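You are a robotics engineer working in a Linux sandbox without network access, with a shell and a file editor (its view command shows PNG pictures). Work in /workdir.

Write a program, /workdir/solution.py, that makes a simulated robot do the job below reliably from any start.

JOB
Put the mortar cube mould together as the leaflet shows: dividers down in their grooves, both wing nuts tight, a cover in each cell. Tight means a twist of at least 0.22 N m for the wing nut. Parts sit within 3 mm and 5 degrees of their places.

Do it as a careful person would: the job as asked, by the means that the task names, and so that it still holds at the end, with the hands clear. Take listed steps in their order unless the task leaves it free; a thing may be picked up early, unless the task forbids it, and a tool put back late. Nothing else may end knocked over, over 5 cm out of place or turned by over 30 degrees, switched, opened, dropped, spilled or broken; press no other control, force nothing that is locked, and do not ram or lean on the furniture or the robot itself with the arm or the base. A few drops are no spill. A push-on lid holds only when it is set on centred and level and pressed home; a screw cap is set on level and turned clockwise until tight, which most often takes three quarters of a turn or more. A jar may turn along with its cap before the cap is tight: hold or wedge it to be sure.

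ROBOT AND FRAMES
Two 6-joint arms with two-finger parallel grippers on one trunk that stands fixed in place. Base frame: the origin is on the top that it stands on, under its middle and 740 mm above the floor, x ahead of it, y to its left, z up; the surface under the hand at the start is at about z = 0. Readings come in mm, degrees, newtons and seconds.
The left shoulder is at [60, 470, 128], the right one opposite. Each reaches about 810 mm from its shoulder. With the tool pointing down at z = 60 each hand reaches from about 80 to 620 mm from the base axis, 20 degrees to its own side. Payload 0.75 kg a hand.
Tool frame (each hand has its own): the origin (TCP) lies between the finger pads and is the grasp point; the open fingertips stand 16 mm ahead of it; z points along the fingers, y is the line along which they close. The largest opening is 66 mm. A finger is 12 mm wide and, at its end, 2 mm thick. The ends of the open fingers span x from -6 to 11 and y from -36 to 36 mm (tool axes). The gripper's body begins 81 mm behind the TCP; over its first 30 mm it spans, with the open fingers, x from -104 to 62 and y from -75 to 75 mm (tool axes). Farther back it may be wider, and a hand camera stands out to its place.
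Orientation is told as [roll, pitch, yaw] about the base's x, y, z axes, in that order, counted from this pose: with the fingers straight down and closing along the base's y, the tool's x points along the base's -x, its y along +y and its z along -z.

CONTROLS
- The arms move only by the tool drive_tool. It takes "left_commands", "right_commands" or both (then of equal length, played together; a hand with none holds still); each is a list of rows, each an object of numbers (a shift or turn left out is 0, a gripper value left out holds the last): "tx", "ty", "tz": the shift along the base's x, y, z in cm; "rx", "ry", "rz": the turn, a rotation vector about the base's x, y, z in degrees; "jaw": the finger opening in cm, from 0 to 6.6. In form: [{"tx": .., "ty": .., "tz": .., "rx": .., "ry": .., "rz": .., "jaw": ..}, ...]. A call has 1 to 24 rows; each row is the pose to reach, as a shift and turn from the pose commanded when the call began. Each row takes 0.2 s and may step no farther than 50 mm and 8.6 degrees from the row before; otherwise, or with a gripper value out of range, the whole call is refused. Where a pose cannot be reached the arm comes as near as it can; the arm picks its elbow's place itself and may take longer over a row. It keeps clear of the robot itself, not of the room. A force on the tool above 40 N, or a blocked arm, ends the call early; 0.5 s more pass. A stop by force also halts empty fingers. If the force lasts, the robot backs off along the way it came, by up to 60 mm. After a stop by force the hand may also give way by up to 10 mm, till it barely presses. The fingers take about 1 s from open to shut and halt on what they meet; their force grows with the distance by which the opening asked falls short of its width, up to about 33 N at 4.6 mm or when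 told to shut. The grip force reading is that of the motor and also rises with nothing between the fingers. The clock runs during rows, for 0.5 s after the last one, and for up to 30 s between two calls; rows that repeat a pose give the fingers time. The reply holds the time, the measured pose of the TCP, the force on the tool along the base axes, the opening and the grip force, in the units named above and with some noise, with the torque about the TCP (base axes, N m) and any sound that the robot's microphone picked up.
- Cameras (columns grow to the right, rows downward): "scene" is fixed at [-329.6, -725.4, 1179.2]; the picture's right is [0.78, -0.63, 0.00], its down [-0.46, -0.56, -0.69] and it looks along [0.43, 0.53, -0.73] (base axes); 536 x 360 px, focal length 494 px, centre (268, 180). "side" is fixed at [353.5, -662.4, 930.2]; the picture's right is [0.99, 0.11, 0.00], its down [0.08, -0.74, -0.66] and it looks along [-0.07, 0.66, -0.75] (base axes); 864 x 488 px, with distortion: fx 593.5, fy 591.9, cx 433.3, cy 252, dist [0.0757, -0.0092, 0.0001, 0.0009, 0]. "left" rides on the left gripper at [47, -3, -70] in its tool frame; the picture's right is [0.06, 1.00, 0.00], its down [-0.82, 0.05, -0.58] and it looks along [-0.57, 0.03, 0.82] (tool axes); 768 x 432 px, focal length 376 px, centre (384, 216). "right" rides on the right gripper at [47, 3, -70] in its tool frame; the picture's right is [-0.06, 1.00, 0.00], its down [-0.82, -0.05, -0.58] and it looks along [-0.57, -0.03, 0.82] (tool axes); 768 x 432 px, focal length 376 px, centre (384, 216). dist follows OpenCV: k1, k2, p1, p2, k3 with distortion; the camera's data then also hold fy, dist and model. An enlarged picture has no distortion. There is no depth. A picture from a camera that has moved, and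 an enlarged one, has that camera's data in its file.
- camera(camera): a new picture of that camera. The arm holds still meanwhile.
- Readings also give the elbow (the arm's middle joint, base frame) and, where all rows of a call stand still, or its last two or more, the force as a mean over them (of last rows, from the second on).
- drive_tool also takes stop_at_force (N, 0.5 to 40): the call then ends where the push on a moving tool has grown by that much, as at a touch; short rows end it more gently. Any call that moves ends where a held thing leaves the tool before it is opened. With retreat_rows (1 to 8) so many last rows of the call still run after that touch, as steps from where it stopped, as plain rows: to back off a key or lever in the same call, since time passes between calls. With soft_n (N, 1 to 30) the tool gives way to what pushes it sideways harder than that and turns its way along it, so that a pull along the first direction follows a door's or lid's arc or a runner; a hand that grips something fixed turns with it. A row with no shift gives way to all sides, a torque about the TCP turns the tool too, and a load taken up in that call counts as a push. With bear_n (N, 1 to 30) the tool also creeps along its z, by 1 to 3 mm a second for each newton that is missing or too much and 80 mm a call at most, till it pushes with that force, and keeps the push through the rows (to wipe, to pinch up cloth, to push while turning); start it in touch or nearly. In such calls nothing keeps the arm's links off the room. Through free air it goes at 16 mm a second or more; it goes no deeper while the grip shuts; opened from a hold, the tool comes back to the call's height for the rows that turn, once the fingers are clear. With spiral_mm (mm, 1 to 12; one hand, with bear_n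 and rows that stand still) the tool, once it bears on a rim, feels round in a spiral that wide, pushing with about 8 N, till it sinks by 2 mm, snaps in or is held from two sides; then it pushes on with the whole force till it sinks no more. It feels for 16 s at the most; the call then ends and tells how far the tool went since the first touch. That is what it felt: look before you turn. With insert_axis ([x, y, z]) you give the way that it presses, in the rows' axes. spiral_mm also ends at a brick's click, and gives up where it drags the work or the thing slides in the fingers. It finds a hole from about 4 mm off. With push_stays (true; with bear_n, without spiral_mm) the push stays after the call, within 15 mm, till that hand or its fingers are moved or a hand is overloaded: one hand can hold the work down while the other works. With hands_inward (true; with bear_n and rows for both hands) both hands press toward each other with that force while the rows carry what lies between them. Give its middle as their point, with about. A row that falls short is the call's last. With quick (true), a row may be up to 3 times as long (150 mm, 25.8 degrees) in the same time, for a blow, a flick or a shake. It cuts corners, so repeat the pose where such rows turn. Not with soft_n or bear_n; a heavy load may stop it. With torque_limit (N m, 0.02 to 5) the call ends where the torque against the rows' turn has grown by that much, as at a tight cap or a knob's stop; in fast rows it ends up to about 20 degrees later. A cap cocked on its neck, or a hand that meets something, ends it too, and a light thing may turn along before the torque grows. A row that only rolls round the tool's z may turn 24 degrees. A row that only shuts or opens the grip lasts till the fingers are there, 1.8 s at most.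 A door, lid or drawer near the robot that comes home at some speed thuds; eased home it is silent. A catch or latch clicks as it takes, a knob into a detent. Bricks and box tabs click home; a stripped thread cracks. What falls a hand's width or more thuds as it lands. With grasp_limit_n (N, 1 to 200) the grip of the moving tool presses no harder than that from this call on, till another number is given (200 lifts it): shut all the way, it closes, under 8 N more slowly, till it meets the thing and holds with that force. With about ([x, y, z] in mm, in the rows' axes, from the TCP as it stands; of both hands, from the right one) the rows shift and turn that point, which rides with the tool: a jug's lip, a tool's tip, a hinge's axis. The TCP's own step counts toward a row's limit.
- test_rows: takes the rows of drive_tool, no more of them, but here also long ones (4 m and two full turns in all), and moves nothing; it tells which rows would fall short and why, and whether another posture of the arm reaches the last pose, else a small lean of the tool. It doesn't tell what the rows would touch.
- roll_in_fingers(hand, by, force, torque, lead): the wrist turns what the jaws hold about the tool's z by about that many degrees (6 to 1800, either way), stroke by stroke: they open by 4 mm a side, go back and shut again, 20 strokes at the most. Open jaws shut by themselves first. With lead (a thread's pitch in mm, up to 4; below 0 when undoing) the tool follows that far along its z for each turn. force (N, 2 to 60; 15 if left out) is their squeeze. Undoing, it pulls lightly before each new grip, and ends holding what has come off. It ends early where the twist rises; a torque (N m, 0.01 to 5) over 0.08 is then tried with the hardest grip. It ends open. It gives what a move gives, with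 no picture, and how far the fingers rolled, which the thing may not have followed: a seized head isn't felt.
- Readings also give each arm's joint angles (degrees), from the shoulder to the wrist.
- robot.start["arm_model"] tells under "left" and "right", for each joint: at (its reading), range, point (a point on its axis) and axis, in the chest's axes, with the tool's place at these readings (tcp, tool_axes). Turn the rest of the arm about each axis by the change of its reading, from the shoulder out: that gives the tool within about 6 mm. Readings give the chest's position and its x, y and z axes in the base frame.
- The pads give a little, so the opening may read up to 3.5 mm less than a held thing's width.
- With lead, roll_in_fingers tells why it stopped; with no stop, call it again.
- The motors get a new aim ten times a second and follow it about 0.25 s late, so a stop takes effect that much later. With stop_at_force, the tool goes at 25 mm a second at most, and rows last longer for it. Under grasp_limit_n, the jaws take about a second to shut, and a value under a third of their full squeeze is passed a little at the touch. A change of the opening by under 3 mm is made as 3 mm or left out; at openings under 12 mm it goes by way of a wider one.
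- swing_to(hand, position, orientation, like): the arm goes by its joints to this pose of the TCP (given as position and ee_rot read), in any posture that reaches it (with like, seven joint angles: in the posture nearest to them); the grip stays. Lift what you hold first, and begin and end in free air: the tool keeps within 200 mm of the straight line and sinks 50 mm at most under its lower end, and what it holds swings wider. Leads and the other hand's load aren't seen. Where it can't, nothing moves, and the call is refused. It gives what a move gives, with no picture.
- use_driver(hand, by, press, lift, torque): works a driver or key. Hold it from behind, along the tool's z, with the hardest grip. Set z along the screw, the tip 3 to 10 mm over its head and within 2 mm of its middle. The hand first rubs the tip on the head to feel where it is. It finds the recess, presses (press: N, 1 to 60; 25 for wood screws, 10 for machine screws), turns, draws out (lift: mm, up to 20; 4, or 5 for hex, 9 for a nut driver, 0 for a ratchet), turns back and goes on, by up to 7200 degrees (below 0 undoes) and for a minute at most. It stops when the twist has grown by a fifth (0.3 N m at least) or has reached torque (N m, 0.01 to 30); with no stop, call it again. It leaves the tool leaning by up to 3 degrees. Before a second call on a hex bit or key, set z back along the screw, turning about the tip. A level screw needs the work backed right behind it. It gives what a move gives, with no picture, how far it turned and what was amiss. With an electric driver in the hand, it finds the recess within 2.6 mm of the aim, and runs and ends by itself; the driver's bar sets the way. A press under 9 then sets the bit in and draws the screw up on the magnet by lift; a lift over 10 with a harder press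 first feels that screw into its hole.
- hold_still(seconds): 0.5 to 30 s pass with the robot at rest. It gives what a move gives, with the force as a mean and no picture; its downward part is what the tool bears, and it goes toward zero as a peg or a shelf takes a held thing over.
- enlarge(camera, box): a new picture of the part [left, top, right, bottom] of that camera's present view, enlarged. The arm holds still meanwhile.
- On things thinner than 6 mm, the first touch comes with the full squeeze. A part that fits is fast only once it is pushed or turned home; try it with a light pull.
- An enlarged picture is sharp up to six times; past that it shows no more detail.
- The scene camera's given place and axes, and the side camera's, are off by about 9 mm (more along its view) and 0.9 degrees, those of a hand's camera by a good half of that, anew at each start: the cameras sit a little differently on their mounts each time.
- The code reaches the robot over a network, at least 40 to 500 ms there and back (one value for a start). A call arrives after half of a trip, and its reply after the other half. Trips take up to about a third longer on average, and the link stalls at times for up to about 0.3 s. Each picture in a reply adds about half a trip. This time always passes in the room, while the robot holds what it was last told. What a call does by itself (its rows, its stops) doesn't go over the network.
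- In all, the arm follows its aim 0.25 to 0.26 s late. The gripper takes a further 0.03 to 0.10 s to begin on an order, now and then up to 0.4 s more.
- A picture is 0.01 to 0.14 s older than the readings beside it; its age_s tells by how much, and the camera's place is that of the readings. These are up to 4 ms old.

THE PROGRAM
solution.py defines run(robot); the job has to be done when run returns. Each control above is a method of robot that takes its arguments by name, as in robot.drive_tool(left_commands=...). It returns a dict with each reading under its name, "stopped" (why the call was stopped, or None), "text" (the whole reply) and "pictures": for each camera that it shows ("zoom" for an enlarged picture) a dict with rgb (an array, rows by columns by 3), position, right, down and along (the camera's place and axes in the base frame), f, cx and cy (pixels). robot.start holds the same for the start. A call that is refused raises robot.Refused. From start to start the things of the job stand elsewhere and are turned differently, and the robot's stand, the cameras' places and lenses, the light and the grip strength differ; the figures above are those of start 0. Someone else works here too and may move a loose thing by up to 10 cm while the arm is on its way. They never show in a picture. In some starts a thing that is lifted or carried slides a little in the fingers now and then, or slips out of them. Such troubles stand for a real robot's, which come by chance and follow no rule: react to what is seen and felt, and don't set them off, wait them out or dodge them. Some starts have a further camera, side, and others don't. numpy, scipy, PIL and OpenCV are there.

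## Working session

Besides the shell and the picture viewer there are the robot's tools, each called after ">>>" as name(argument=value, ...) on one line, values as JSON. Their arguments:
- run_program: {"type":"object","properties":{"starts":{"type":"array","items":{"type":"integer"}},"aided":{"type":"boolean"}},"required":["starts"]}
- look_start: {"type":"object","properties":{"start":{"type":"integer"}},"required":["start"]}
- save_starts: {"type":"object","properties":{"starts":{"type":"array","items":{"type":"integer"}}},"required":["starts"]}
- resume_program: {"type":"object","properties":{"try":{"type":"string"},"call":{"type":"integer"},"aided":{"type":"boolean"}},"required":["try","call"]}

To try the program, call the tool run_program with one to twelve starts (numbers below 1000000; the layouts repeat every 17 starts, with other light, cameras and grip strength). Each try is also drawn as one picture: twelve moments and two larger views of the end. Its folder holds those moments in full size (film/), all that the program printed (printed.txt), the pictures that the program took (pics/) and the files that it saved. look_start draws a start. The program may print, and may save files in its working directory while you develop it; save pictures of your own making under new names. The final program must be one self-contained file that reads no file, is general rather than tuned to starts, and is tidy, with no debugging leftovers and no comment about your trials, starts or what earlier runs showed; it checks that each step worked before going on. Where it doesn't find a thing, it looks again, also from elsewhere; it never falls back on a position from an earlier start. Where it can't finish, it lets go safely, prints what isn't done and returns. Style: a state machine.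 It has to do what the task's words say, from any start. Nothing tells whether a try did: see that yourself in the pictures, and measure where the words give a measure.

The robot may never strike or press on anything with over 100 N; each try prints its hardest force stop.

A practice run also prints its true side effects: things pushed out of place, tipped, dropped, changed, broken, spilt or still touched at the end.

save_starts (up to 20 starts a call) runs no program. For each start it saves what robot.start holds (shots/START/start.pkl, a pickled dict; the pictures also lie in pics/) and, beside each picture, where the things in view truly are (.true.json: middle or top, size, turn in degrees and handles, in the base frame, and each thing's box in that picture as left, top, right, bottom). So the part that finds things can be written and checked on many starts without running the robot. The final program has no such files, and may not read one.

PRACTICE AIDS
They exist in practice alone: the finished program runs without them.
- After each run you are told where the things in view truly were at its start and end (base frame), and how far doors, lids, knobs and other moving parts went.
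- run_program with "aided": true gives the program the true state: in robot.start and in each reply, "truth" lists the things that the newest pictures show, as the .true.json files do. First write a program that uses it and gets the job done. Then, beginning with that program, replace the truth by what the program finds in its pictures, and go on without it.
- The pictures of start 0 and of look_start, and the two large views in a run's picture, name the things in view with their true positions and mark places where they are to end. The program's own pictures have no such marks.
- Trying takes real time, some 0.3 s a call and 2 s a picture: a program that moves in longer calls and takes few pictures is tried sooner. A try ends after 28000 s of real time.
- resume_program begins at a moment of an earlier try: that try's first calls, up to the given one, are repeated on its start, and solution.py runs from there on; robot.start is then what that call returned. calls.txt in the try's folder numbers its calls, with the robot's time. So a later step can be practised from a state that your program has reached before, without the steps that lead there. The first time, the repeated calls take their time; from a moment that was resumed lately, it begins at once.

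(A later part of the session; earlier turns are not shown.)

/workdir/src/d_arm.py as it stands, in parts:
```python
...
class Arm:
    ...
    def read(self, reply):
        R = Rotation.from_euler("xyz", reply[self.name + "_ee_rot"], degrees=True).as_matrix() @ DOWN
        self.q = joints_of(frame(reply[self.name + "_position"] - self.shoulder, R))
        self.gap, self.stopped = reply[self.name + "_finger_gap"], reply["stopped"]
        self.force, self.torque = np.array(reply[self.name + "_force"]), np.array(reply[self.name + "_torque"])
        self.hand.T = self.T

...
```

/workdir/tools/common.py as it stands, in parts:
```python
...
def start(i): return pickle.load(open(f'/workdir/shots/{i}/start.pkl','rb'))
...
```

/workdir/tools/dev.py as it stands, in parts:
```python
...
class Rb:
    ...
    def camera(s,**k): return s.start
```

```bash
cd /workdir; cat src/e_bench.py src/g_plan.py
```

```text
# ---------------------------------------------------------------- what stands on the bench


class Trouble(Exception):
    """A step did not work out."""


class Part(Body):
    """A thing at its pose on the bench, on the plate or in a hand; rest tells which way up it lies."""

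    def __init__(self, shape, T, sigma, rest=np.eye(4)):
        self.shape, self.pose, self.fitted = shape, Pose(T, sigma), False
        self.put(T, sigma, rest=rest)

    def put(self, T, sigma, on=None, rest=np.eye(4)):
        """T is told in the base frame; on is the pose that carries it from now on."""
        self.on, self.rest = on, rest
        self.pose.expect((inv(on.T) if on else np.eye(4)) @ T @ inv(rest), sigma)
        self.chain = (on, self.pose, rest) if on else (self.pose, rest)

    def loosen(self, least):
        """Let the next fit move it by its present doubt, or by so many mm and degrees at least."""
        self.pose.expect(self.pose.T, np.maximum(self.pose.doubt, np.repeat(least, 3)) * (self.pose.sigma > 0))


def flatly(shift, twist):
    """The doubt of a thing that stands on something level."""
    return shift, shift, 0, 0, 0, twist


class Terrain:
    """The height of everything on the bench, as maps that are grown by some margins."""

    CELL, CORNER, SIZE = 1.5, np.array([-120.0, -640.0]), (640, 950)
    MARGINS = np.array([1.5, 4.5, 12.0, 24.0])

    def __init__(self, bodies):
        height, maps, grown = np.full(self.SIZE[::-1], -99, np.float32), [], 0
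        for points in sorted((carry(b.T, s.points) for b in bodies for s in b.shape.solids), key=lambda p: p[:, 2].max()):
            outline = cv2.convexHull(((points[:, :2] - self.CORNER) / self.CELL * 16).astype(np.int32))
            cv2.fillConvexPoly(height, outline, float(points[:, 2].max()), shift=4)
        for margin in self.MARGINS:
            across = 2 * round((margin - grown) / self.CELL) + 1
            height, grown = cv2.dilate(height, cv2.getStructuringElement(cv2.MORPH_ELLIPSE, (across, across))), margin
            maps.append(height + 0.8 * margin)
        self.maps = np.stack(maps, -1).reshape(-1, len(maps))

    def room(self, poses, points):
        """For each pose: the widest margin that the points keep from everything, and their least height."""
        shape, margins, lowest = poses.shape[:-2], [], []
        points = np.c_[points, np.ones(len(points))].T.astype(np.float32)
        for some in np.array_split(poses.reshape(-1, 4, 4).astype(np.float32), poses.size // 8000 + 1):
            x, y, z = np.moveaxis(some[:, :3] @ points, 1, 0)
            column, row = ((((v - corner) / self.CELL + 0.5).astype(np.int32)).clip(0, size - 1)
                           for v, corner, size in zip((x, y), self.CORNER, self.SIZE))
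            clear = (z[..., None] > self.maps[row * self.SIZE[0] + column]).all(1)
            margins.append(np.r_[0, self.MARGINS][clear.sum(1)])
            lowest.append(z.min(1))
        return np.concatenate(margins).reshape(shape), np.concatenate(lowest).reshape(shape)

    def hand_room(self, hands, opening):
        """The margins of the fingers and of the palm, with the table counted in."""
        fingers = np.vstack([shape.skin + Y * side * opening / 2 for side, shape in FINGERS.items()])
        (margin, lowest), palm = self.room(hands, fingers), np.minimum(*self.room(hands, PALM.skin))
        return margin * (lowest > 0.5), palm


class Bench:
    """The robot's knowledge of the things around it, and the looks that keep it true."""

    def __init__(self, robot):
        self.robot = robot
        self.arms = [Arm(robot, "left"), Arm(robot, "right")]
        self.parts, self.fixtures = [], [Body(STAND, np.eye(4))]
        self.scene = robot.camera(camera="scene")["pictures"]["scene"]
        self.overhead = Pose(camera_frame(self.scene), (11, 0.7))

    def all(self, shape):
        return [p for p in self.parts if p.shape is shape]

    def terrain(self, but=()):
        held = [arm.held for arm in self.arms]
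        return Terrain([b for b in self.parts + self.fixtures if b not in but and b not in held])

    def hand_view(self, arm, box=None):
        reply = self.robot.enlarge(camera=arm.name, box=box) if box else self.robot.camera(camera=arm.name)
        view = View(reply["pictures"]["zoom" if box else arm.name], arm.hand, arm.mount)
        view.bodies, view.screens = list(self.parts), gripper(arm.hand, arm.gap)[:2] + self.fixtures
        return view

    def screens(self):
        return self.fixtures + [body for arm in self.arms for body in gripper(arm.hand, arm.gap) + arm.limbs()]

    def scene_view(self, point, zoom):
        """An enlarged picture of the scene camera round a point."""
        whole = View(self.scene, self.overhead)
        half = whole.size / zoom / 2
        middle = whole.project(point)[0].clip(half, whole.size - half)
        reply = self.robot.enlarge(camera="scene", box=[*map(float, middle - half), *map(float, middle + half)])
        view = View(reply["pictures"]["zoom"], self.overhead)
        view.bodies, view.screens = list(self.parts), self.screens()
        return view

    def find_camera(self, arm):
        """Learn how a hand's camera sits from the fingers in its pictures."""
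        views = []
        for jaw in (36, 10, FULL_OPENING):
            arm.grip(jaw)
            views.append(View(self.robot.camera(camera=arm.name)["pictures"][arm.name], arm.mount))
            views[-1].bodies = gripper(np.eye(4), arm.gap)[:2]
        return Fit(views, [arm.mount], rounds=4)

    def look(self, arm, loose=(), more=(), rounds=3):
        """Fit the hand and the things in sight to a new picture. The loose things keep the doubt they were given."""
        doubt = 1.5 * arm.calibration.doubt(arm.q) + np.repeat([0.5, 0.1], 3) * (1 + arm.load / 2)
        arm.hand.expect(arm.T, doubt)
        views = [self.hand_view(arm), *more]
        shown = [p for p in self.parts if p in loose or any(len(Edges(v, p, 12)) > 3 for v in views)]
        for part in shown:
            if part not in loose:
                part.loosen((0.15, 0.1))
        fit = Fit(views, [arm.hand] + [p.pose for p in shown], rounds)
        hand = arm.hand.T
        if not arm.held and fit.support()[0] > 0.5 and arm.hand.doubt[3:].max() < 0.2:
            arm.calibration.learn(arm.q, arm.hand)
        arm.seen_at(hand)
        return fit

    def travel(self, arm, T, jaw=None):
        """Take the hand, and what it holds, to T over everything in the way."""
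        terrain, goal, routes = self.terrain(), arm.joints(T), []

        def room(q):
            hands = arm.pose_at(q)
            rooms = list(terrain.hand_room(hands, max(arm.gap, jaw or 0)))
            if arm.held:
                rooms.append(np.minimum(*terrain.room(hands @ chained(arm.held.chain[1:]), arm.held.shape.skin)))
            return np.min(rooms, 0)

        ends = room(np.array([arm.q, goal]))
        for lift, fold in ((0, 0), (6, 0), (12, 0), (20, 0), (20, 12), (30, 0), (35, 20)):
            high = np.array([0, -lift, fold, 0, lift - fold, 0])
            marks = np.array([arm.q, *np.clip([arm.q + high, goal + high], arm.low, arm.high), goal])
            way = np.r_[0, np.cumsum(np.max(np.abs(np.diff(marks, axis=0)) / arm.JOINT_STEP, 1) + 1e-6)]

            def at(shares):
                return np.array([np.interp(shares * way[-1], way, column) for column in marks.T]).T

            points = at(np.linspace(0, 1, int(3 * way[-1]) + 3)[1:-1])
            gone = [np.max(np.abs(points - q) * [1, 1, 1, 0.5, 0.5, 0.3], 1) for q in (arm.q, goal)]
            wanted = np.minimum(24, np.minimum(*[0.4 * end + degrees - 1 for end, degrees in zip(ends, gone)]))
            routes.append((np.min(room(points) - wanted), at(arm.eased(way[-1]))))
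            if routes[-1][0] >= 0:
                break
        spare, path = max(routes, key=lambda route: route[0])
        if spare < -13:
            raise Trouble("no clear way for the %s hand" % arm.name)
        if not arm.follow(path, jaw):
            raise Trouble("the %s hand was stopped: %s" % (arm.name, arm.stopped))
        if np.abs(arm.q - goal).max() > 4:
            raise Trouble("the %s hand fell short" % arm.name)

    def park(self, arm):
        """Take an arm out of the other's way and out of the scene camera's view."""
        q = np.array([-45.0, 20, 75, 0, 85, 0] if arm.side < 0 else [-5.0, -10, 90, 0, 100, 0])
        if np.abs(arm.q - q).max() > 4:
            self.travel(arm, arm.pose_at(q))

    def gaze(self, arm, point, roll, distance, tilt=0.0):
        """A pose in which the hand's camera faces a point; roll and tilt count from the way there."""
        x, y, _ = point - arm.shoulder
        R = spin(Z, np.degrees(np.arctan2(y, x))) @ spin(Y, -tilt) @ spin(Z, roll) @ DOWN
        return frame(point - R @ carry(arm.mount.T, Z * distance), R)

# ---------------------------------------------------------------- how to take a part and where to put it

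PAD = np.array([4.0, 0, 8])
APPROACH = 45.0


class Grip:
    """A way to hold a part: the hand's pose in the part's frame, and the width between the pads.

    A grip that is in the way at the seat lets the part go so many mm early.
    """

    def __init__(self, point, closing, along, width, slack, back=0.0, cost=0.0, early=0.0):
        R = np.c_[np.cross(closing, along), closing, along]
        self.T, self.width, self.opening = frame(point - R @ (PAD + back * Z), R), width, min(width + slack, FULL_OPENING)
        self.cost, self.early = cost, early


def grips_of(shape):
    def family(point, closings, width, slack, tilts=range(-50, 51, 10), along=-Z, **more):
        return [Grip(np.array(point, float), closing, spin(closing, tilt) @ along, width, slack, **more)
                for closing in closings for tilt in tilts]

    def around(step):
        return spin(Z, np.arange(0, 360, step)) @ X

    if shape is WALL:
        return family((0, 0, 34), (Y, -Y), 14, 16)
    if shape is DIVIDER:
        return family((0, 0, 39), (X, -X), 6, 13) + family((0, 0, 43), (Y, -Y), 57, 9, cost=2.5, early=18)
    if shape is COLLAR:
        return [g for side in (-1, 1) for g in family((0, side * 31.45, 12), (Y, -Y), 4, 16)]
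    if shape is SPACER:
        return family((0, 0, 12), around(30), 22, 16)
    if shape is COVER:
        return family((0, 0, 31), around(30), 20, 18)
    return family((0, 0, 19), (X, -X), 44, 14, range(-120, 121, 10), back=2.5) + [
        g for along in (Y, -Y) for g in family((0, 0, 6.5), (Z, -Z), 13, 14, range(-30, 31, 10), along, back=4, cost=2)]


GRIPS = {shape: grips_of(shape) for shape in (WALL, DIVIDER, COLLAR, SPACER, COVER, NUT)}


class Seat:
    """Where a part is to go: its poses that count as right, and how far below its entry it rests."""

    def __init__(self, shape, poses, depth, on=None):
        self.shape, self.poses, self.depth, self.on, self.part = shape, np.array(poses), depth, on, None

    def places(self):
        return self.on.T @ self.poses if self.on else self.poses


class Move:
    """One carry: the arm and the grip that take a part to one of a seat's poses."""

    def __init__(self, cost, part, arm, grip, seat, number):
        self.cost, self.part, self.arm, self.grip, self.seat, self.number = cost, part, arm, grip, seat, number

    @property
    def place(self):
        return self.seat.places()[self.number]

    def hands(self):
        taking, setting = self.part.T @ self.grip.T, self.place @ self.grip.T
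        return [taking @ frame(-Z * APPROACH), taking], [shifted(setting, Z * (self.seat.depth + 8)), setting]


class Planner:
    """Chooses how a part gets to a seat with the most room, if need be by way of free spots on the table."""

    RELAY = 4.0

    def __init__(self, bench, part):
        self.bench, self.part, self.terrain = bench, part, bench.terrain(but=[part])
        self.grips = GRIPS[part.shape]
        self.in_part = np.array([g.T for g in self.grips])
        self.openings, self.costs, self.early = np.array([(g.opening, g.cost, g.early) for g in self.grips]).T

    def strain(self, hands, wanted=True):
        """The cost, by arm, pose and grip, of the open hand being at all these poses; infinite where it cannot."""
        hands, costs = np.array(hands), []
        for arm in self.bench.arms:
            q = arm.joints(hands)
            room = arm.room(q)
            cost = (8 / (q[..., 2] - 20).clip(1)) ** 2 + 3 / (room.clip(0) + 3) + (8 / q[..., 4].clip(1)) ** 2
            costs.append(np.where(room < 0, np.inf, cost).max(0))
        costs = np.where(wanted, costs, np.inf) + (np.degrees(np.arccos(-hands[0, ..., 2, 2].clip(-1, 1))) / 35) ** 2
        for hand in hands:
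            for opening in set(self.openings):
                chosen = np.isfinite(costs).any(0) & (self.openings == opening)
                if chosen.any():
                    fingers, palm = self.terrain.hand_room(hand[chosen], opening)
                    cramped = ((3 / fingers.clip(1)) ** 2 + (12 / palm.clip(1)) ** 2) / len(hands)
                    costs[:, chosen] += np.where((fingers < 1) | (palm < 4), np.inf, cramped)
        return costs

    def taking(self, poses, wanted=True):
        hands = poses[:, None] @ self.in_part
        return self.costs + self.strain([hands @ frame(-Z * back) for back in (0, 20, APPROACH)], wanted)

    def setting(self, seat, wanted=True):
        hands = seat.places()[:, None] @ self.in_part
        low = shifted(hands, np.outer(self.early, Z))
        return self.strain([low, shifted(hands, Z * (seat.depth + 8)), low @ frame(-Z * 30)], wanted)

    def spots(self):
        """A seat made of poses on the table that are well clear of everything."""
        shape = self.part.shape
        x, y = np.mgrid[190:470:20, -230:340:20].reshape(2, -1)
        points = np.c_[x, y, 0 * x]
        if shape is NUT:
            rests = [LYING] + [frame(Z * 3, spin(X, lean)) for lean in (-20, 20)]
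        else:
            rests = [UPRIGHT]
        turns = frame(R=spin(Z, np.arange(0, 360, 30)))
        poses = frame(points)[:, None] @ turns
        free = self.terrain.room(poses, shape.points * [1, 1, 0])[0] >= 12
        free &= self.terrain.room(poses, shape.skin[::3] * [1, 1, 0])[0] >= 12
        ring = np.vstack([r * spin(Z, np.arange(0, 360, 15)) @ X + Z * r / 2 for r in (25, 50, 80, 110)])
        openness = sum(self.terrain.room(frame(points), part)[0] for part in np.split(ring, 16))
        worth, chosen = np.where(free.any(1), openness - norm(points - [280, 0, 0], axis=1) / 5, -np.inf), []
        for _ in range(4):
            best = np.argmax(worth)
            if np.isfinite(worth[best]):
                chosen += [T @ rest for T in poses[best][free[best]] for rest in rests]
            worth[norm(points - points[best], axis=1) < 90] = -np.inf
        return Seat(shape, chosen, 6)

    def best(self, seat, relay, barred=()):
        """The first Move of the cheapest way to the seat, or None."""
        taking = self.taking(self.part.T[None])
        for arm, grip in barred:
            if grip in self.grips:
                taking[self.bench.arms.index(arm), :, self.grips.index(grip)] = np.inf
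        options = [(seat, self.setting(seat, relay or np.isfinite(taking)))]
        if relay and len((spots := self.spots()).poses):
            rested = np.array([settled(T) for T in spots.poses])
            setting, retaking, onward = self.setting(spots), self.taking(rested), options[0][1].min(1, keepdims=True)
            for _ in range(2):
                by_spot = setting + self.RELAY + (retaking + onward).min((0, 2))[:, None]
                onward = np.minimum(onward, by_spot.min(1, keepdims=True))
            options.append((spots, by_spot))
        seat, costs = min(((s, c + taking) for s, c in options), key=lambda option: option[1].min())
        arm, number, grip = np.unravel_index(np.argmin(costs), costs.shape)
        if np.isfinite(costs.min()):
            return Move(costs.min(), self.part, self.bench.arms[arm], self.grips[grip], seat, number)


def settled(T):
    """The pose that a part takes when it is let go at T on the table."""
    return flat(T[0, 3], T[1, 3], yaw_of(T)) if T[2, 2] > 0.7 else T
```

```bash
cd /workdir; cat exp/hooks.py exp/skills.py exp/e7.py exp/e10.py; cat mk.sh
```

```text
import pickle, time
np.set_printoptions(precision=2,suppress=True,linewidth=200)
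KIND={'mould plate':PLATE,'mould wall':WALL,'divider':DIVIDER,'filling collar':COLLAR,'spacer':SPACER,'wing nut':NUT,'cell cover':COVER,'slotted block':RACK}
def draw(fit,view,k=1):
    im=(255*(view.rgb/255.)**0.75).astype(np.uint8); im=cv2.resize(im,None,fx=k,fy=k,interpolation=cv2.INTER_CUBIC)
    for e in fit.edges:
        if e.view is view:
            p=view.project(carry(e.body.T,e.local))[0]
            for (u,v),m in zip(p,e.matches()): cv2.circle(im,(int((u+.5)*k*16-8),int((v+.5)*k*16-8)),14,(0,255,0) if m>.4 else (255,0,0),-1,cv2.LINE_AA,4)
    return im
def true_T(t):
    x,y,z=t['centre']
    if t['name']=='wing nut' and t['tilt']>45: return flat(x,y,t['yaw'],z)@frame(R=turn(X*90))@frame((0,0,-12))
    return flat(x,y,t['yaw'],t['foot_top_z'][0])
#HOOKS
COUNT=[0]; LOG=[]
def snap(tag,fit,views=None):
    for v in views or {id(e.view):e.view for e in fit.edges}.values():
        COUNT[0]+=1; cv2.imwrite('%03d_%s.jpg'%(COUNT[0],tag),draw(fit,v)[...,::-1])
def raw(robot,cam,tag,box=None):
    r=robot.enlarge(camera=cam,box=[float(b) for b in box]) if box is not None else robot.camera(camera=cam)
    p=list(r['pictures'].values())[0]; COUNT[0]+=1; cv2.imwrite('%03d_%s.jpg'%(COUNT[0],tag),(255*(p['rgb'][...,::-1]/255.)**.75).astype(np.uint8)); return p
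def peek(robot,P,tag,k=6,cam='side'):
    c=robot.start['pictures'][cam]; d=np.array(P)-c['position']; z=d@c['along']; h,w=c['rgb'].shape[:2]
    u=np.clip(c['cx']+c['f']*(d@c['right'])/z,w/k/2,w-w/k/2); v=np.clip(c['cy']+c['f']*(d@c['down'])/z,h/k/2,h-h/k/2)
    return raw(robot,cam,tag,[u-w/k/2,v-h/k/2,u+w/k/2,v+h/k/2])
def from_truth(b,robot):
    for t in robot.start['truth']:
        if t['name'] in KIND:
            s=KIND[t['name']]; b.parts.append(Part(s,true_T(t),flatly(.5,.5),LYING if s is NUT and t['tilt']>45 else np.eye(4)))
    D=b.all(DIVIDER)
    if not b.all(RACK) and len(D)==4:
        c=np.mean([d.T[:3,3] for d in D],0); b.parts.append(Part(RACK,flat(c[0],c[1],yaw_of(D[0].T)),flatly(.5,.5)))
    b.fixtures+=[Body(LEAFLET,flat(540,100,0)),Body(block_shape((150,-1000,0),(560,-322,60)),np.eye(4)),Body(block_shape((-120,max(590,max(carry(p.T,p.shape.points)[:,1].max() for p in b.parts)+15),0),(900,900,900)),np.eye(4))]
def calibrate(b,arms=None):
    plate=b.all(PLATE)[0].T[:3,3]
    for arm in arms or b.arms:
        f=b.find_camera(arm); print(arm.name,'mount',step_between(arm.mount.prior,arm.mount.T),arm.mount.doubt,np.array(f.support()))
        side=np.array([330,380,0.]) if arm.side>0 else np.array([350,-200,0.])
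        for point,roll,dist,tilt in ((side,0,330,0),((plate+side)/2,-50,330,0),(plate,0,300,0),(plate,70,280,20),(side,140,280,0),(plate,-70,260,20),(side,-130,260,0)):
            T=b.gaze(arm,point,roll,dist,tilt)
            if arm.room(arm.joints(T))<0: print('skip'); continue
            b.travel(arm,T); t=time.time(); before=arm.T; f=b.look(arm,rounds=4)
            print(arm.name,'miss',step_between(T,before),'fix',step_between(before,arm.T),np.array(f.support()),'%.1fs'%(time.time()-t))
        b.park(arm)
SHAPES={s.name:s for s in KIND.values()}
def state(b):
    return dict(arms=[(a.calibration.errors,a.calibration.spread,a.calibration.sightings,a.mount.T,a.aim,a.jaw) for a in b.arms],over=b.overhead.T,
      parts=[(p.shape.name,p.T,p.rest,p.fitted) for p in b.parts])
def restore(b,s):
    for a,(e,sp,si,m,aim,jaw) in zip(b.arms,s['arms']):
        a.calibration.errors,a.calibration.spread,a.calibration.sightings=e,sp,si; a.mount.T=m; a.aim=aim; a.jaw=jaw; a.hand.T=a.T
    b.overhead.T=s['over']
    for n,T,rest,fitted in s['parts']:
        b.parts.append(Part(SHAPES[n],T,flatly(.5,.5),rest)); b.parts[-1].fitted=fitted
    pl=b.all(PLATE)[0]
    for p in b.parts:
        if p.fitted: p.put(p.T,(.3,.3),pl.pose)
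def keep(view):
    LOG.append(dict(pic=dict(rgb=view.rgb,f=view.f,cx=view.centre[0]+.5,cy=view.centre[1]+.5),T=view.T,bodies=[(x.shape.name,x.T) for x in view.bodies],screens=[(x.shape.name,x.T) for x in view.screens]))
def half_turns(x,y,z,step): return [flat(x,y,a,z) for a in range(0,360,step)]
def seats(plate):
    on=plate.pose
    return [Seat(WALL,[flat(0,s*PIN_Y,90-90*s,PLATE_TOP)],PIN_TOP-PLATE_TOP,on) for s in (1,-1)]+[Seat(DIVIDER,half_turns(x,0,PLATE_TOP,180),50,on) for x in GROOVES]+[Seat(COLLAR,half_turns(0,0,WALL_TOP,180),STUD_TOP-WALL_TOP,on)]+[Seat(SPACER,half_turns(s*STUD_X,0,LUG_TOP,15),STUD_TOP-LUG_TOP,on) for s in (1,-1)]+[Seat(NUT,half_turns(s*STUD_X,0,STUD_TOP-1,15),2,on) for s in (1,-1)]+[Seat(COVER,half_turns(x,0,WALL_TOP-PLUG,90),20+PLUG,on) for x in CELLS]
def fit_scene(b):
    P=b.all(PLATE)[0].T[:3,3]; f=Fit([b.scene_view(P,2.5),b.scene_view(P,5)],[b.overhead],rounds=4); print('scene',step_between(b.overhead.prior,b.overhead.T),np.array(f.support()))
def pick(b,arm,part,grip):
    for other in b.arms:
        if other is not arm: b.park(other)
    b.travel(arm,part.T@grip.T@frame(-Z*APPROACH),grip.opening)
    part.loosen((1.5,1.5)); was=part.T; f=b.look(arm,[part]); snap('pre',f); print(' look',step_between(was,part.T),np.array(f.support(link=part.pose)))
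    T=part.T@grip.T
    arm.slide(T@frame(-Z*12),100); arm.settle(T@frame(-Z*12),1.2,2); arm.slide(T,50); arm.settle(T,1.5,2); print(' at',*arm.miss(T))
    arm.grip(0); arm.wait(); print(' gap',arm.gap,'miss',*arm.miss(T))
    arm.held=part; part.put(arm.T@inv(grip.T),(2,3),arm.hand)
    arm.slide(shifted(arm.T,Z*25),60); print(' F',arm.force)
    was=part.pose.T; f=b.look(arm,[part]); snap('held',f); print(' held',step_between(was,part.pose.T),part.pose.doubt,np.array(f.support(link=part.pose)),'gap',arm.gap)
def hover(b,arm,part,T,tag='hover'):
    part.loosen((.7,1.)); was=part.pose.T; h=arm.T
    b.overhead.expect(b.overhead.T,(.5,.03))
    sv=b.scene_view(part.T[:3,3],4 if part.shape.radius>80 else 6)
    f=b.look(arm,[part],[sv]); snap(tag,f); print(' ',tag,step_between(was,part.pose.T),part.pose.doubt,'hand',step_between(h,arm.T),np.array(f.support(link=part.pose)),np.array(f.support(view=sv)),'off',step_between(T,part.T))
def insert(b,m):
    arm,part,seat,grip=m.arm,m.part,m.seat,m.grip; early=grip.early
    hand=lambda z:shifted(m.place,Z*z)@inv(inv(arm.T)@part.T)
    off=lambda:step_between(m.place,part.T)
    b.travel(arm,hand(seat.depth+10)); hover(b,arm,part,m.place)
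    for k in range(4 if seat.on else 0):
        arm.slide(hand(seat.depth+5),30); arm.settle(hand(seat.depth+5),.7,2)
        if k==0: hover(b,arm,part,m.place)
        arm.slide(hand(seat.depth+1),20,relax=False); print('  entry',off())
        arm.slide(hand(seat.depth-8),15,relax=False,free=False); print('  in',off(),arm.force)
        if off()[2]<seat.depth-4: break
    arm.slide(hand(early-3),30,relax=False,free=False); print('  down',off(),arm.force)
    hover(b,arm,part,m.place,'down')
    arm.grip(grip.opening); arm.held=None
    if seat.on: part.put(m.place,(1,1),seat.on)
    else: T=settled(m.place); part.put(T,flatly(3,5),rest=UPRIGHT if T[2,2]>.7 else LYING)
    arm.slide(arm.T@frame(-Z*45),60); f=b.look(arm,[part]); snap('after',f); print('  after',off(),np.array(f.support(link=part.pose))); part.fitted=bool(seat.on)
def plan(b,seat):
    for relay in (False,True):
        ms=[m for p in b.all(seat.shape) if not p.fitted and (m:=Planner(b,p).best(seat,relay))]
        m=min(ms,key=lambda m:m.cost) if ms else None
        if m and m.cost<8: break
    h=m.hands(); print(seat.shape.name,'%s%.0f/%.0f%s(%.1f)'%(m.arm.name[0],angle(h[0][1][:3,2],-Z),angle(h[1][1][:3,2],-Z),'e'*(m.grip.cost>0),m.cost),m.seat is seat,m.arm.reaches(h[0]),m.arm.reaches(h[1]))
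    return m
def do(b,seat):
    while True:
        m=plan(b,seat); pick(b,m.arm,m.part,m.grip); insert(b,m)
        if m.seat is seat: return
def logging(b):
    old=b.look
    def look(arm,*a,**k):
        f=old(arm,*a,**k)
        for v in {id(e.view):e.view for e in f.edges}.values(): keep(v)
        return f
    b.look=look
def run(robot):
    b=Bench(robot); from_truth(b,robot); logging(b)
    b.park(b.arms[1]); calibrate(b); fit_scene(b); S=seats(b.all(PLATE)[0])
    try:
        for s in S[:9]: do(b,s)
        for a in b.arms: b.park(a)
        pickle.dump(state(b),open('state.pkl','wb'))
    finally: pickle.dump(LOG,open('log.pkl','wb'))
def tru(b,tag,P):
    r=b.robot.camera(camera='side'); print('   TRUTH',tag,[{k:v for k,v in t.items() if k not in('box','name','size')} for t in r['truth'] if t['name']=='wing nut' and norm(np.array(t['centre'][:2])-P[:2])<60]); peek(b.robot,P+Z*10,tag)
def run(robot):
    b=Bench(robot); restore(b,pickle.load(open('/workdir/runs/017_start2/state.pkl','rb'))); logging(b)
    b.fixtures+=[Body(LEAFLET,flat(540,100,0)),Body(block_shape((150,-1000,0),(560,-322,60)),np.eye(4))]
    S=seats(b.all(PLATE)[0]); seat=S[9]
    m=plan(b,seat); arm,nut=m.arm,m.part; pick(b,arm,nut,m.grip); P=m.place[:3,3]
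    hand=lambda z,a=0:m.place@flat(0,0,a,z+1)@inv(inv(arm.T)@nut.T)
    off=lambda:step_between(m.place@frame(Z),nut.T)
    b.travel(arm,hand(12)); hover(b,arm,nut,m.place); arm.slide(hand(4),20); arm.settle(hand(4),.7,2); hover(b,arm,nut,m.place); tru(b,'above',P)
    for z in (1,-1,-3,-6):
        arm.slide(hand(z),15,relax=False,free=False); print(z,off(),arm.force,arm.torque)
    hover(b,arm,nut,m.place); tru(b,'on',P)
    for a in (-20,-40,-60):
        print(arm.room(arm.joints(hand(-5,a)))); arm.slide(hand(-5,a),15,relax=False,free=False); print(a,off(),arm.force,arm.torque)
    hover(b,arm,nut,m.place); tru(b,'turned',P)
    arm.slide(hand(off()[2],-60),15,free=False); arm.grip(m.grip.opening); arm.held=None; nut.put(nut.T,(1.5,3),seat.on); tru(b,'open',P)
    arm.slide(arm.T@frame(-Z*45),60); f=b.look(arm,[nut]); snap('after',f); print(off(),f.support(link=nut.pose)); tru(b,'left',P); nut.fitted=True
    pickle.dump(state(b),open('state.pkl','wb')); pickle.dump(LOG,open('log.pkl','wb'))
#!/bin/bash
# mk.sh [experiment]: builds solution.py
cd /workdir
if [ -z "$1" ]; then cat src/*.py > solution.py; else cat src/*.py exp/hooks.py $(for e in "$@"; do echo exp/$e.py; done) > solution.py; fi
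python -m py_compile solution.py && rm -rf __pycache__
```

```bash
cd /workdir; python - <<'E'
import re
s=open('exp/hooks.py').read()
s=s.replace("c=robot.start['pictures'][cam];","c=CAMS.get(cam) or CAMS.setdefault(cam,robot.camera(camera=cam)['pictures'][cam]);").replace("COUNT=[0]; LOG=[]","COUNT=[0]; LOG=[]; CAMS={}")
open('exp/hooks.py','w').write(s)
E
./mk.sh skills e10; cat tools/dev.py tools/common.py tools/sh.py tools/t8.py; ls runs shots/0 shots/0/*
```

```text
import sys,time; sys.path.insert(0,'/workdir/tools')
from common import *
for f in sorted(glob.glob('/workdir/src/*.py')): exec(compile(open(f).read(),f,'exec'))
exec(open('/workdir/exp/hooks.py').read())
class Rb:
    def __init__(s,i): s.start=start(i); s.start['truth']=truth(i)
    def hold_still(s,**k): return s.start
    def camera(s,**k): return s.start
import pickle, json, glob, os, numpy as np, cv2
def start(i): return pickle.load(open(f'/workdir/shots/{i}/start.pkl','rb'))
def truth(i):
    T=[]
    for f in sorted(glob.glob(f'/workdir/shots/{i}/pics/*.true.json')):
        for t in json.load(open(f))['things']:
            if not any(t['name']==u['name'] and t['centre']==u['centre'] for u in T): T.append(t)
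    return T
def save(name,rgb): cv2.imwrite('/workdir/view/'+name, cv2.cvtColor(np.ascontiguousarray(rgb),cv2.COLOR_RGB2BGR))
def sheet(ims,cols):
    h=max(i.shape[0] for i in ims); w=max(i.shape[1] for i in ims)
    rows=(len(ims)+cols-1)//cols
    S=np.zeros((rows*h,cols*w,3),np.uint8)
    for k,i in enumerate(ims): S[k//cols*h:k//cols*h+i.shape[0],k%cols*w:k%cols*w+i.shape[1]]=i
    return S
import sys,glob,cv2,numpy as np
from common import sheet
run=sys.argv[1]; cols=int(sys.argv[2]); W=int(sys.argv[3]); ims=[]
for n in sys.argv[4:]:
    f=sorted(glob.glob('/workdir/runs/%s*/%03d_*.jpg'%(run,int(n))))[0]; im=cv2.imread(f); im=cv2.resize(im,(W,int(W*im.shape[0]/im.shape[1])),interpolation=cv2.INTER_AREA)
    cv2.putText(im,f.split('/')[-1][:-4],(4,16),0,.55,(0,255,255),1); ims.append(im)
cv2.imwrite('/workdir/view/a.png',sheet(ims,cols))
from dev import *
def half_turns(x,y,z,step): return [flat(x,y,a,z) for a in range(0,360,step)]
def seats(plate):
    on=plate.pose
    return [Seat(WALL,[flat(0,s*PIN_Y,90-90*s,PLATE_TOP)],PIN_TOP-PLATE_TOP,on) for s in (1,-1)]+[Seat(DIVIDER,half_turns(x,0,PLATE_TOP,180),50,on) for x in GROOVES]+[Seat(COLLAR,half_turns(0,0,WALL_TOP,180),STUD_TOP-WALL_TOP,on)]+[Seat(SPACER,half_turns(s*STUD_X,0,LUG_TOP,15),STUD_TOP-LUG_TOP,on) for s in (1,-1)]+[Seat(NUT,half_turns(s*STUD_X,0,STUD_TOP-1,15),2,on) for s in (1,-1)]+[Seat(COVER,half_turns(x,0,WALL_TOP-PLUG,90),20+PLUG,on) for x in CELLS]
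if __name__=='__main__':
  for i in map(int,sys.argv[1:]) if sys.argv[1:] else range(17):
    r=Rb(i); b=Bench(r); from_truth(b,r); out=''; t=time.time(); last=None
    for seat in seats(b.all(PLATE)[0]):
        out+=' |'+seat.shape.name[:3] if seat.shape is not last else ','; last=seat.shape
        for k in range(4):
            for relay in (False,True):
                ms=[m for p in b.all(seat.shape) if not p.fitted and (m:=Planner(b,p).best(seat,relay))]
                m=min(ms,key=lambda m:m.cost) if ms else None
                if m and m.cost<8: break
            if not m: out+=' --'; break
            h=m.hands(); out+=' %s%.0f/%.0f%s(%.1f)'%(m.arm.name[0],angle(h[0][1][:3,2],-Z),angle(h[1][1][:3,2],-Z),'e'*(m.grip.cost>0),m.cost)
            m.part.put(m.place if m.seat is seat else settled(m.place),(1,1),m.seat.on)
            if m.seat is seat: m.part.fitted=True; break
            out+='>'
    print(i,out,'%.0fs'%(time.time()-t),flush=True)
shots/0/start.pkl

runs:
002_start2
003_start2
005_start2
006_start2
006_start5
007_start2
007_start5
008_start2
009_start2
010_start2
011_start5
012_start2
013_start2
014_start2
015_start10
015_start14
015_start2
015_start5
016_start5
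017_start2
018_start2

shots/0:
pics
start.pkl

shots/0/pics:
000_left.json
000_left.png
000_left.true.json
000_right.json
000_right.png
000_right.true.json
000_scene.json
000_scene.png
000_scene.true.json
000_side.json
000_side.png
000_side.true.json
```

>>> resume_program(try="017_start2", call=341, aided=true)

```text
start 2: the program ran to its end; ended at 648 s after 52 calls; force stops 0; side effects: none; picture: runs/019_start2/film.png
truly, at the start (base frame, mm): mould plate middle [345.0, 42.0, 49.0], turned 88.0 degrees; mould wall middle [493.0, 240.0, 25.0], turned -100.0 degrees; mould wall middle [475.0, -25.0, 25.0], turned 87.0 degrees; divider middle [231.0, 402.0, 31.0], turned -71.0 degrees; divider middle [243.0, 368.0, 31.0], turned -71.0 degrees; divider middle [255.0, 334.0, 31.0], turned -71.0 degrees; divider middle [267.0, 300.0, 31.0], turned -71.0 degrees; filling collar middle [391.0, -209.0, 10.0], turned 169.0 degrees; spacer middle [230.0, 215.0, 10.0], turned 120.0 degrees; spacer middle [186.0, -112.0, 10.0], turned -54.0 degrees; cell cover middle [403.0, 310.0, 20.0], turned 8.0 degrees; cell cover middle [269.0, 485.0, 20.0], turned -111.0 degrees; cell cover middle [448.0, 521.0, 20.0], turned -17.0 degrees; wing nut middle [242.0, -32.0, 9.0], turned -150.0 degrees; wing nut middle [189.0, 114.0, 9.0], turned 159.0 degrees; pier brick middle [438.0, -359.0, 17.0], turned 93.0 degrees
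truly, at the end (base frame, mm): mould plate middle [345.0, 42.0, 49.0], turned 88.0 degrees; mould wall middle [313.0, 43.0, 39.0], turned 88.0 degrees; mould wall middle [377.0, 41.0, 39.0], turned -92.0 degrees; divider middle [348.0, 126.0, 39.0], turned -92.0 degrees; divider middle [346.0, 70.0, 39.0], turned -92.0 degrees; divider middle [344.0, 14.0, 39.0], turned 88.0 degrees; divider middle [343.0, -42.0, 39.0], turned 88.0 degrees; filling collar middle [345.0, 43.0, 74.0], turned 89.0 degrees; spacer middle [348.0, 168.0, 80.0], turned 149.0 degrees; spacer middle [341.0, -84.0, 80.0], turned -90.0 degrees; cell cover middle [403.0, 310.0, 20.0], turned 8.0 degrees; cell cover middle [269.0, 485.0, 20.0], turned -111.0 degrees; cell cover middle [448.0, 521.0, 20.0], turned -17.0 degrees; wing nut middle [242.0, -32.0, 9.0], turned -150.0 degrees; wing nut middle [349.0, 168.0, 108.0], turned -77.0 degrees; keystone middle [474.0, -780.0, 36.0], turned -95.0 degrees
wing nut l40/50(4.4) True True True
 look [-0.16  0.   -0.15  0.   -0.46 -0.  ] [  0.7  246.59]
 at [ 0.59 -0.21  0.28] 0.28095378321193515
 gap 43.0 miss [ 0.8  -0.39  0.38] 0.29337485207491776
 F [ 0.9 -1.2 -0.8]
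 held [ 0.09  0.98  1.58 -0.33 -1.98  0.42] [0.1  0.11 0.29 0.27 0.38 0.22] [  0.72 219.41] gap 43.0
  hover [-0.16 -0.58 -2.35  2.23  2.16 -0.94] [0.07 0.07 0.13 0.23 0.2  0.15] hand [ 1.27  0.97 -0.53 -0.06 -0.25 -0.17] [  0.66 435.21] [   0.86 1549.62] off [-2.27 -1.29 12.1   2.88  2.45 -0.74]
  hover [-0.11  0.03  0.2   0.23  0.44 -0.06] [0.07 0.07 0.12 0.23 0.2  0.15] hand [-0.37  0.17  0.26  0.04  0.12 -0.11] [  0.66 435.29] [   0.84 1613.22] off [-0.27  0.37  5.74  0.03  0.14 -0.13]
   TRUTH above [{'centre': [349.0, 168.0, 114.0], 'yaw': -17.0, 'tilt': 2, 'foot_top_z': [101.0, 126.0]}]
1 [-0.25  0.03  0.81 -0.22  0.19  0.21] [-0.4  1.7  3.4] [-0.15  0.13 -0.15]
-1 [-0.22 -0.55 -0.22 -0.13  0.32  0.26] [-5.   3.4  4.4] [-0.09  0.12 -0.02]
-3 [-0.12 -0.52 -0.12 -0.14  0.32  0.26] [-5.9  3.7  7.5] [ 0.21 -0.22  0.23]
-6 [-0.15 -0.58 -0.12 -0.4   0.18  0.32] [ 0.1  3.7 13.1] [ 0.21  0.22 -0.11]
  hover [-0.02  0.54 -0.13 -0.15 -0.97  0.56] [0.06 0.07 0.11 0.22 0.19 0.15] hand [-0.09 -0.07 -0.01 -0.01  0.01  0.01] [  0.7  447.97] [   0.85 1667.19] off [-0.1   0.02  0.68 -0.55 -0.79  0.87]
   TRUTH on [{'centre': [349.0, 168.0, 109.0], 'yaw': -16.0, 'tilt': 0, 'foot_top_z': [97.0, 121.0]}]
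35.43820185442253
-20 [ -0.13   0.21  -0.27  -0.4   -0.46 -20.18] [-15.    6.3   3.1] [-0.13 -0.45  0.33]
19.574488398687706
-40 [  0.21   0.36  -0.3   -0.13  -0.38 -39.89] [-16.3   9.3   2.6] [-0.39 -0.28  0.38]
4.2525773141337595
-60 [  0.76   0.3   -0.41  -0.04  -0.29 -59.83] [-19.2  11.6   2.9] [-0.3  -0.08  0.28]
  hover [ 0.03 -0.45 -0.06 -1.29  0.64 -0.19] [0.07 0.07 0.11 0.22 0.2  0.15] hand [ 0.34  0.35  0.43  0.02 -0.19  0.12] [  0.66 429.8 ] [   0.86 1818.03] off [ -0.19   0.08   0.5   -0.76   0.76 -60.08]
   TRUTH turned [{'centre': [349.0, 168.0, 108.0], 'yaw': -77.0, 'tilt': 0, 'foot_top_z': [96.0, 120.0]}]
   TRUTH open [{'centre': [349.0, 168.0, 108.0], 'yaw': -77.0, 'tilt': 0, 'foot_top_z': [96.0, 120.0]}]
[ -0.04   0.31  -0.69   1.21  -0.51 -60.03] (0.7146589225814282, 248.44497548523907)
   TRUTH left [{'centre': [349.0, 168.0, 108.0], 'yaw': -77.0, 'tilt': 0, 'foot_top_z': [96.0, 120.0]}]
```

```bash
cd /workdir/tools; ls ../runs/019_start2/*.jpg; python sh.py 019 3 600 2 5 7 10 13 14 15 16 17 2>&1 | tail -1; cat ../runs/019_start2/calls.txt | tail -15
```

```text
../runs/019_start2/001_pre.jpg
../runs/019_start2/002_held.jpg
../runs/019_start2/003_hover.jpg
../runs/019_start2/004_hover.jpg
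../runs/019_start2/005_hover.jpg
../runs/019_start2/006_hover.jpg
../runs/019_start2/007_above.jpg
../runs/019_start2/008_hover.jpg
../runs/019_start2/009_hover.jpg
../runs/019_start2/010_on.jpg
../runs/019_start2/011_hover.jpg
../runs/019_start2/012_hover.jpg
../runs/019_start2/013_turned.jpg
../runs/019_start2/014_open.jpg
../runs/019_start2/015_after.jpg
../runs/019_start2/016_left.jpg
IndexError: list index out of range
379 634.5 s drive_tool
380 636.8 s drive_tool
381 639.2 s drive_tool
382 639.4 s enlarge
383 639.6 s camera
384 640.5 s camera
385 640.8 s enlarge
386 642.5 s drive_tool
387 643.6 s drive_tool
388 643.8 s camera
389 644.2 s enlarge
390 646.4 s drive_tool
391 646.6 s camera
392 647.4 s camera
393 647.7 s enlarge
```

```bash
cd /workdir/tools; python sh.py 019 3 600 2 5 6 7 10 13 14 15 16
```

```text
(no output)
```

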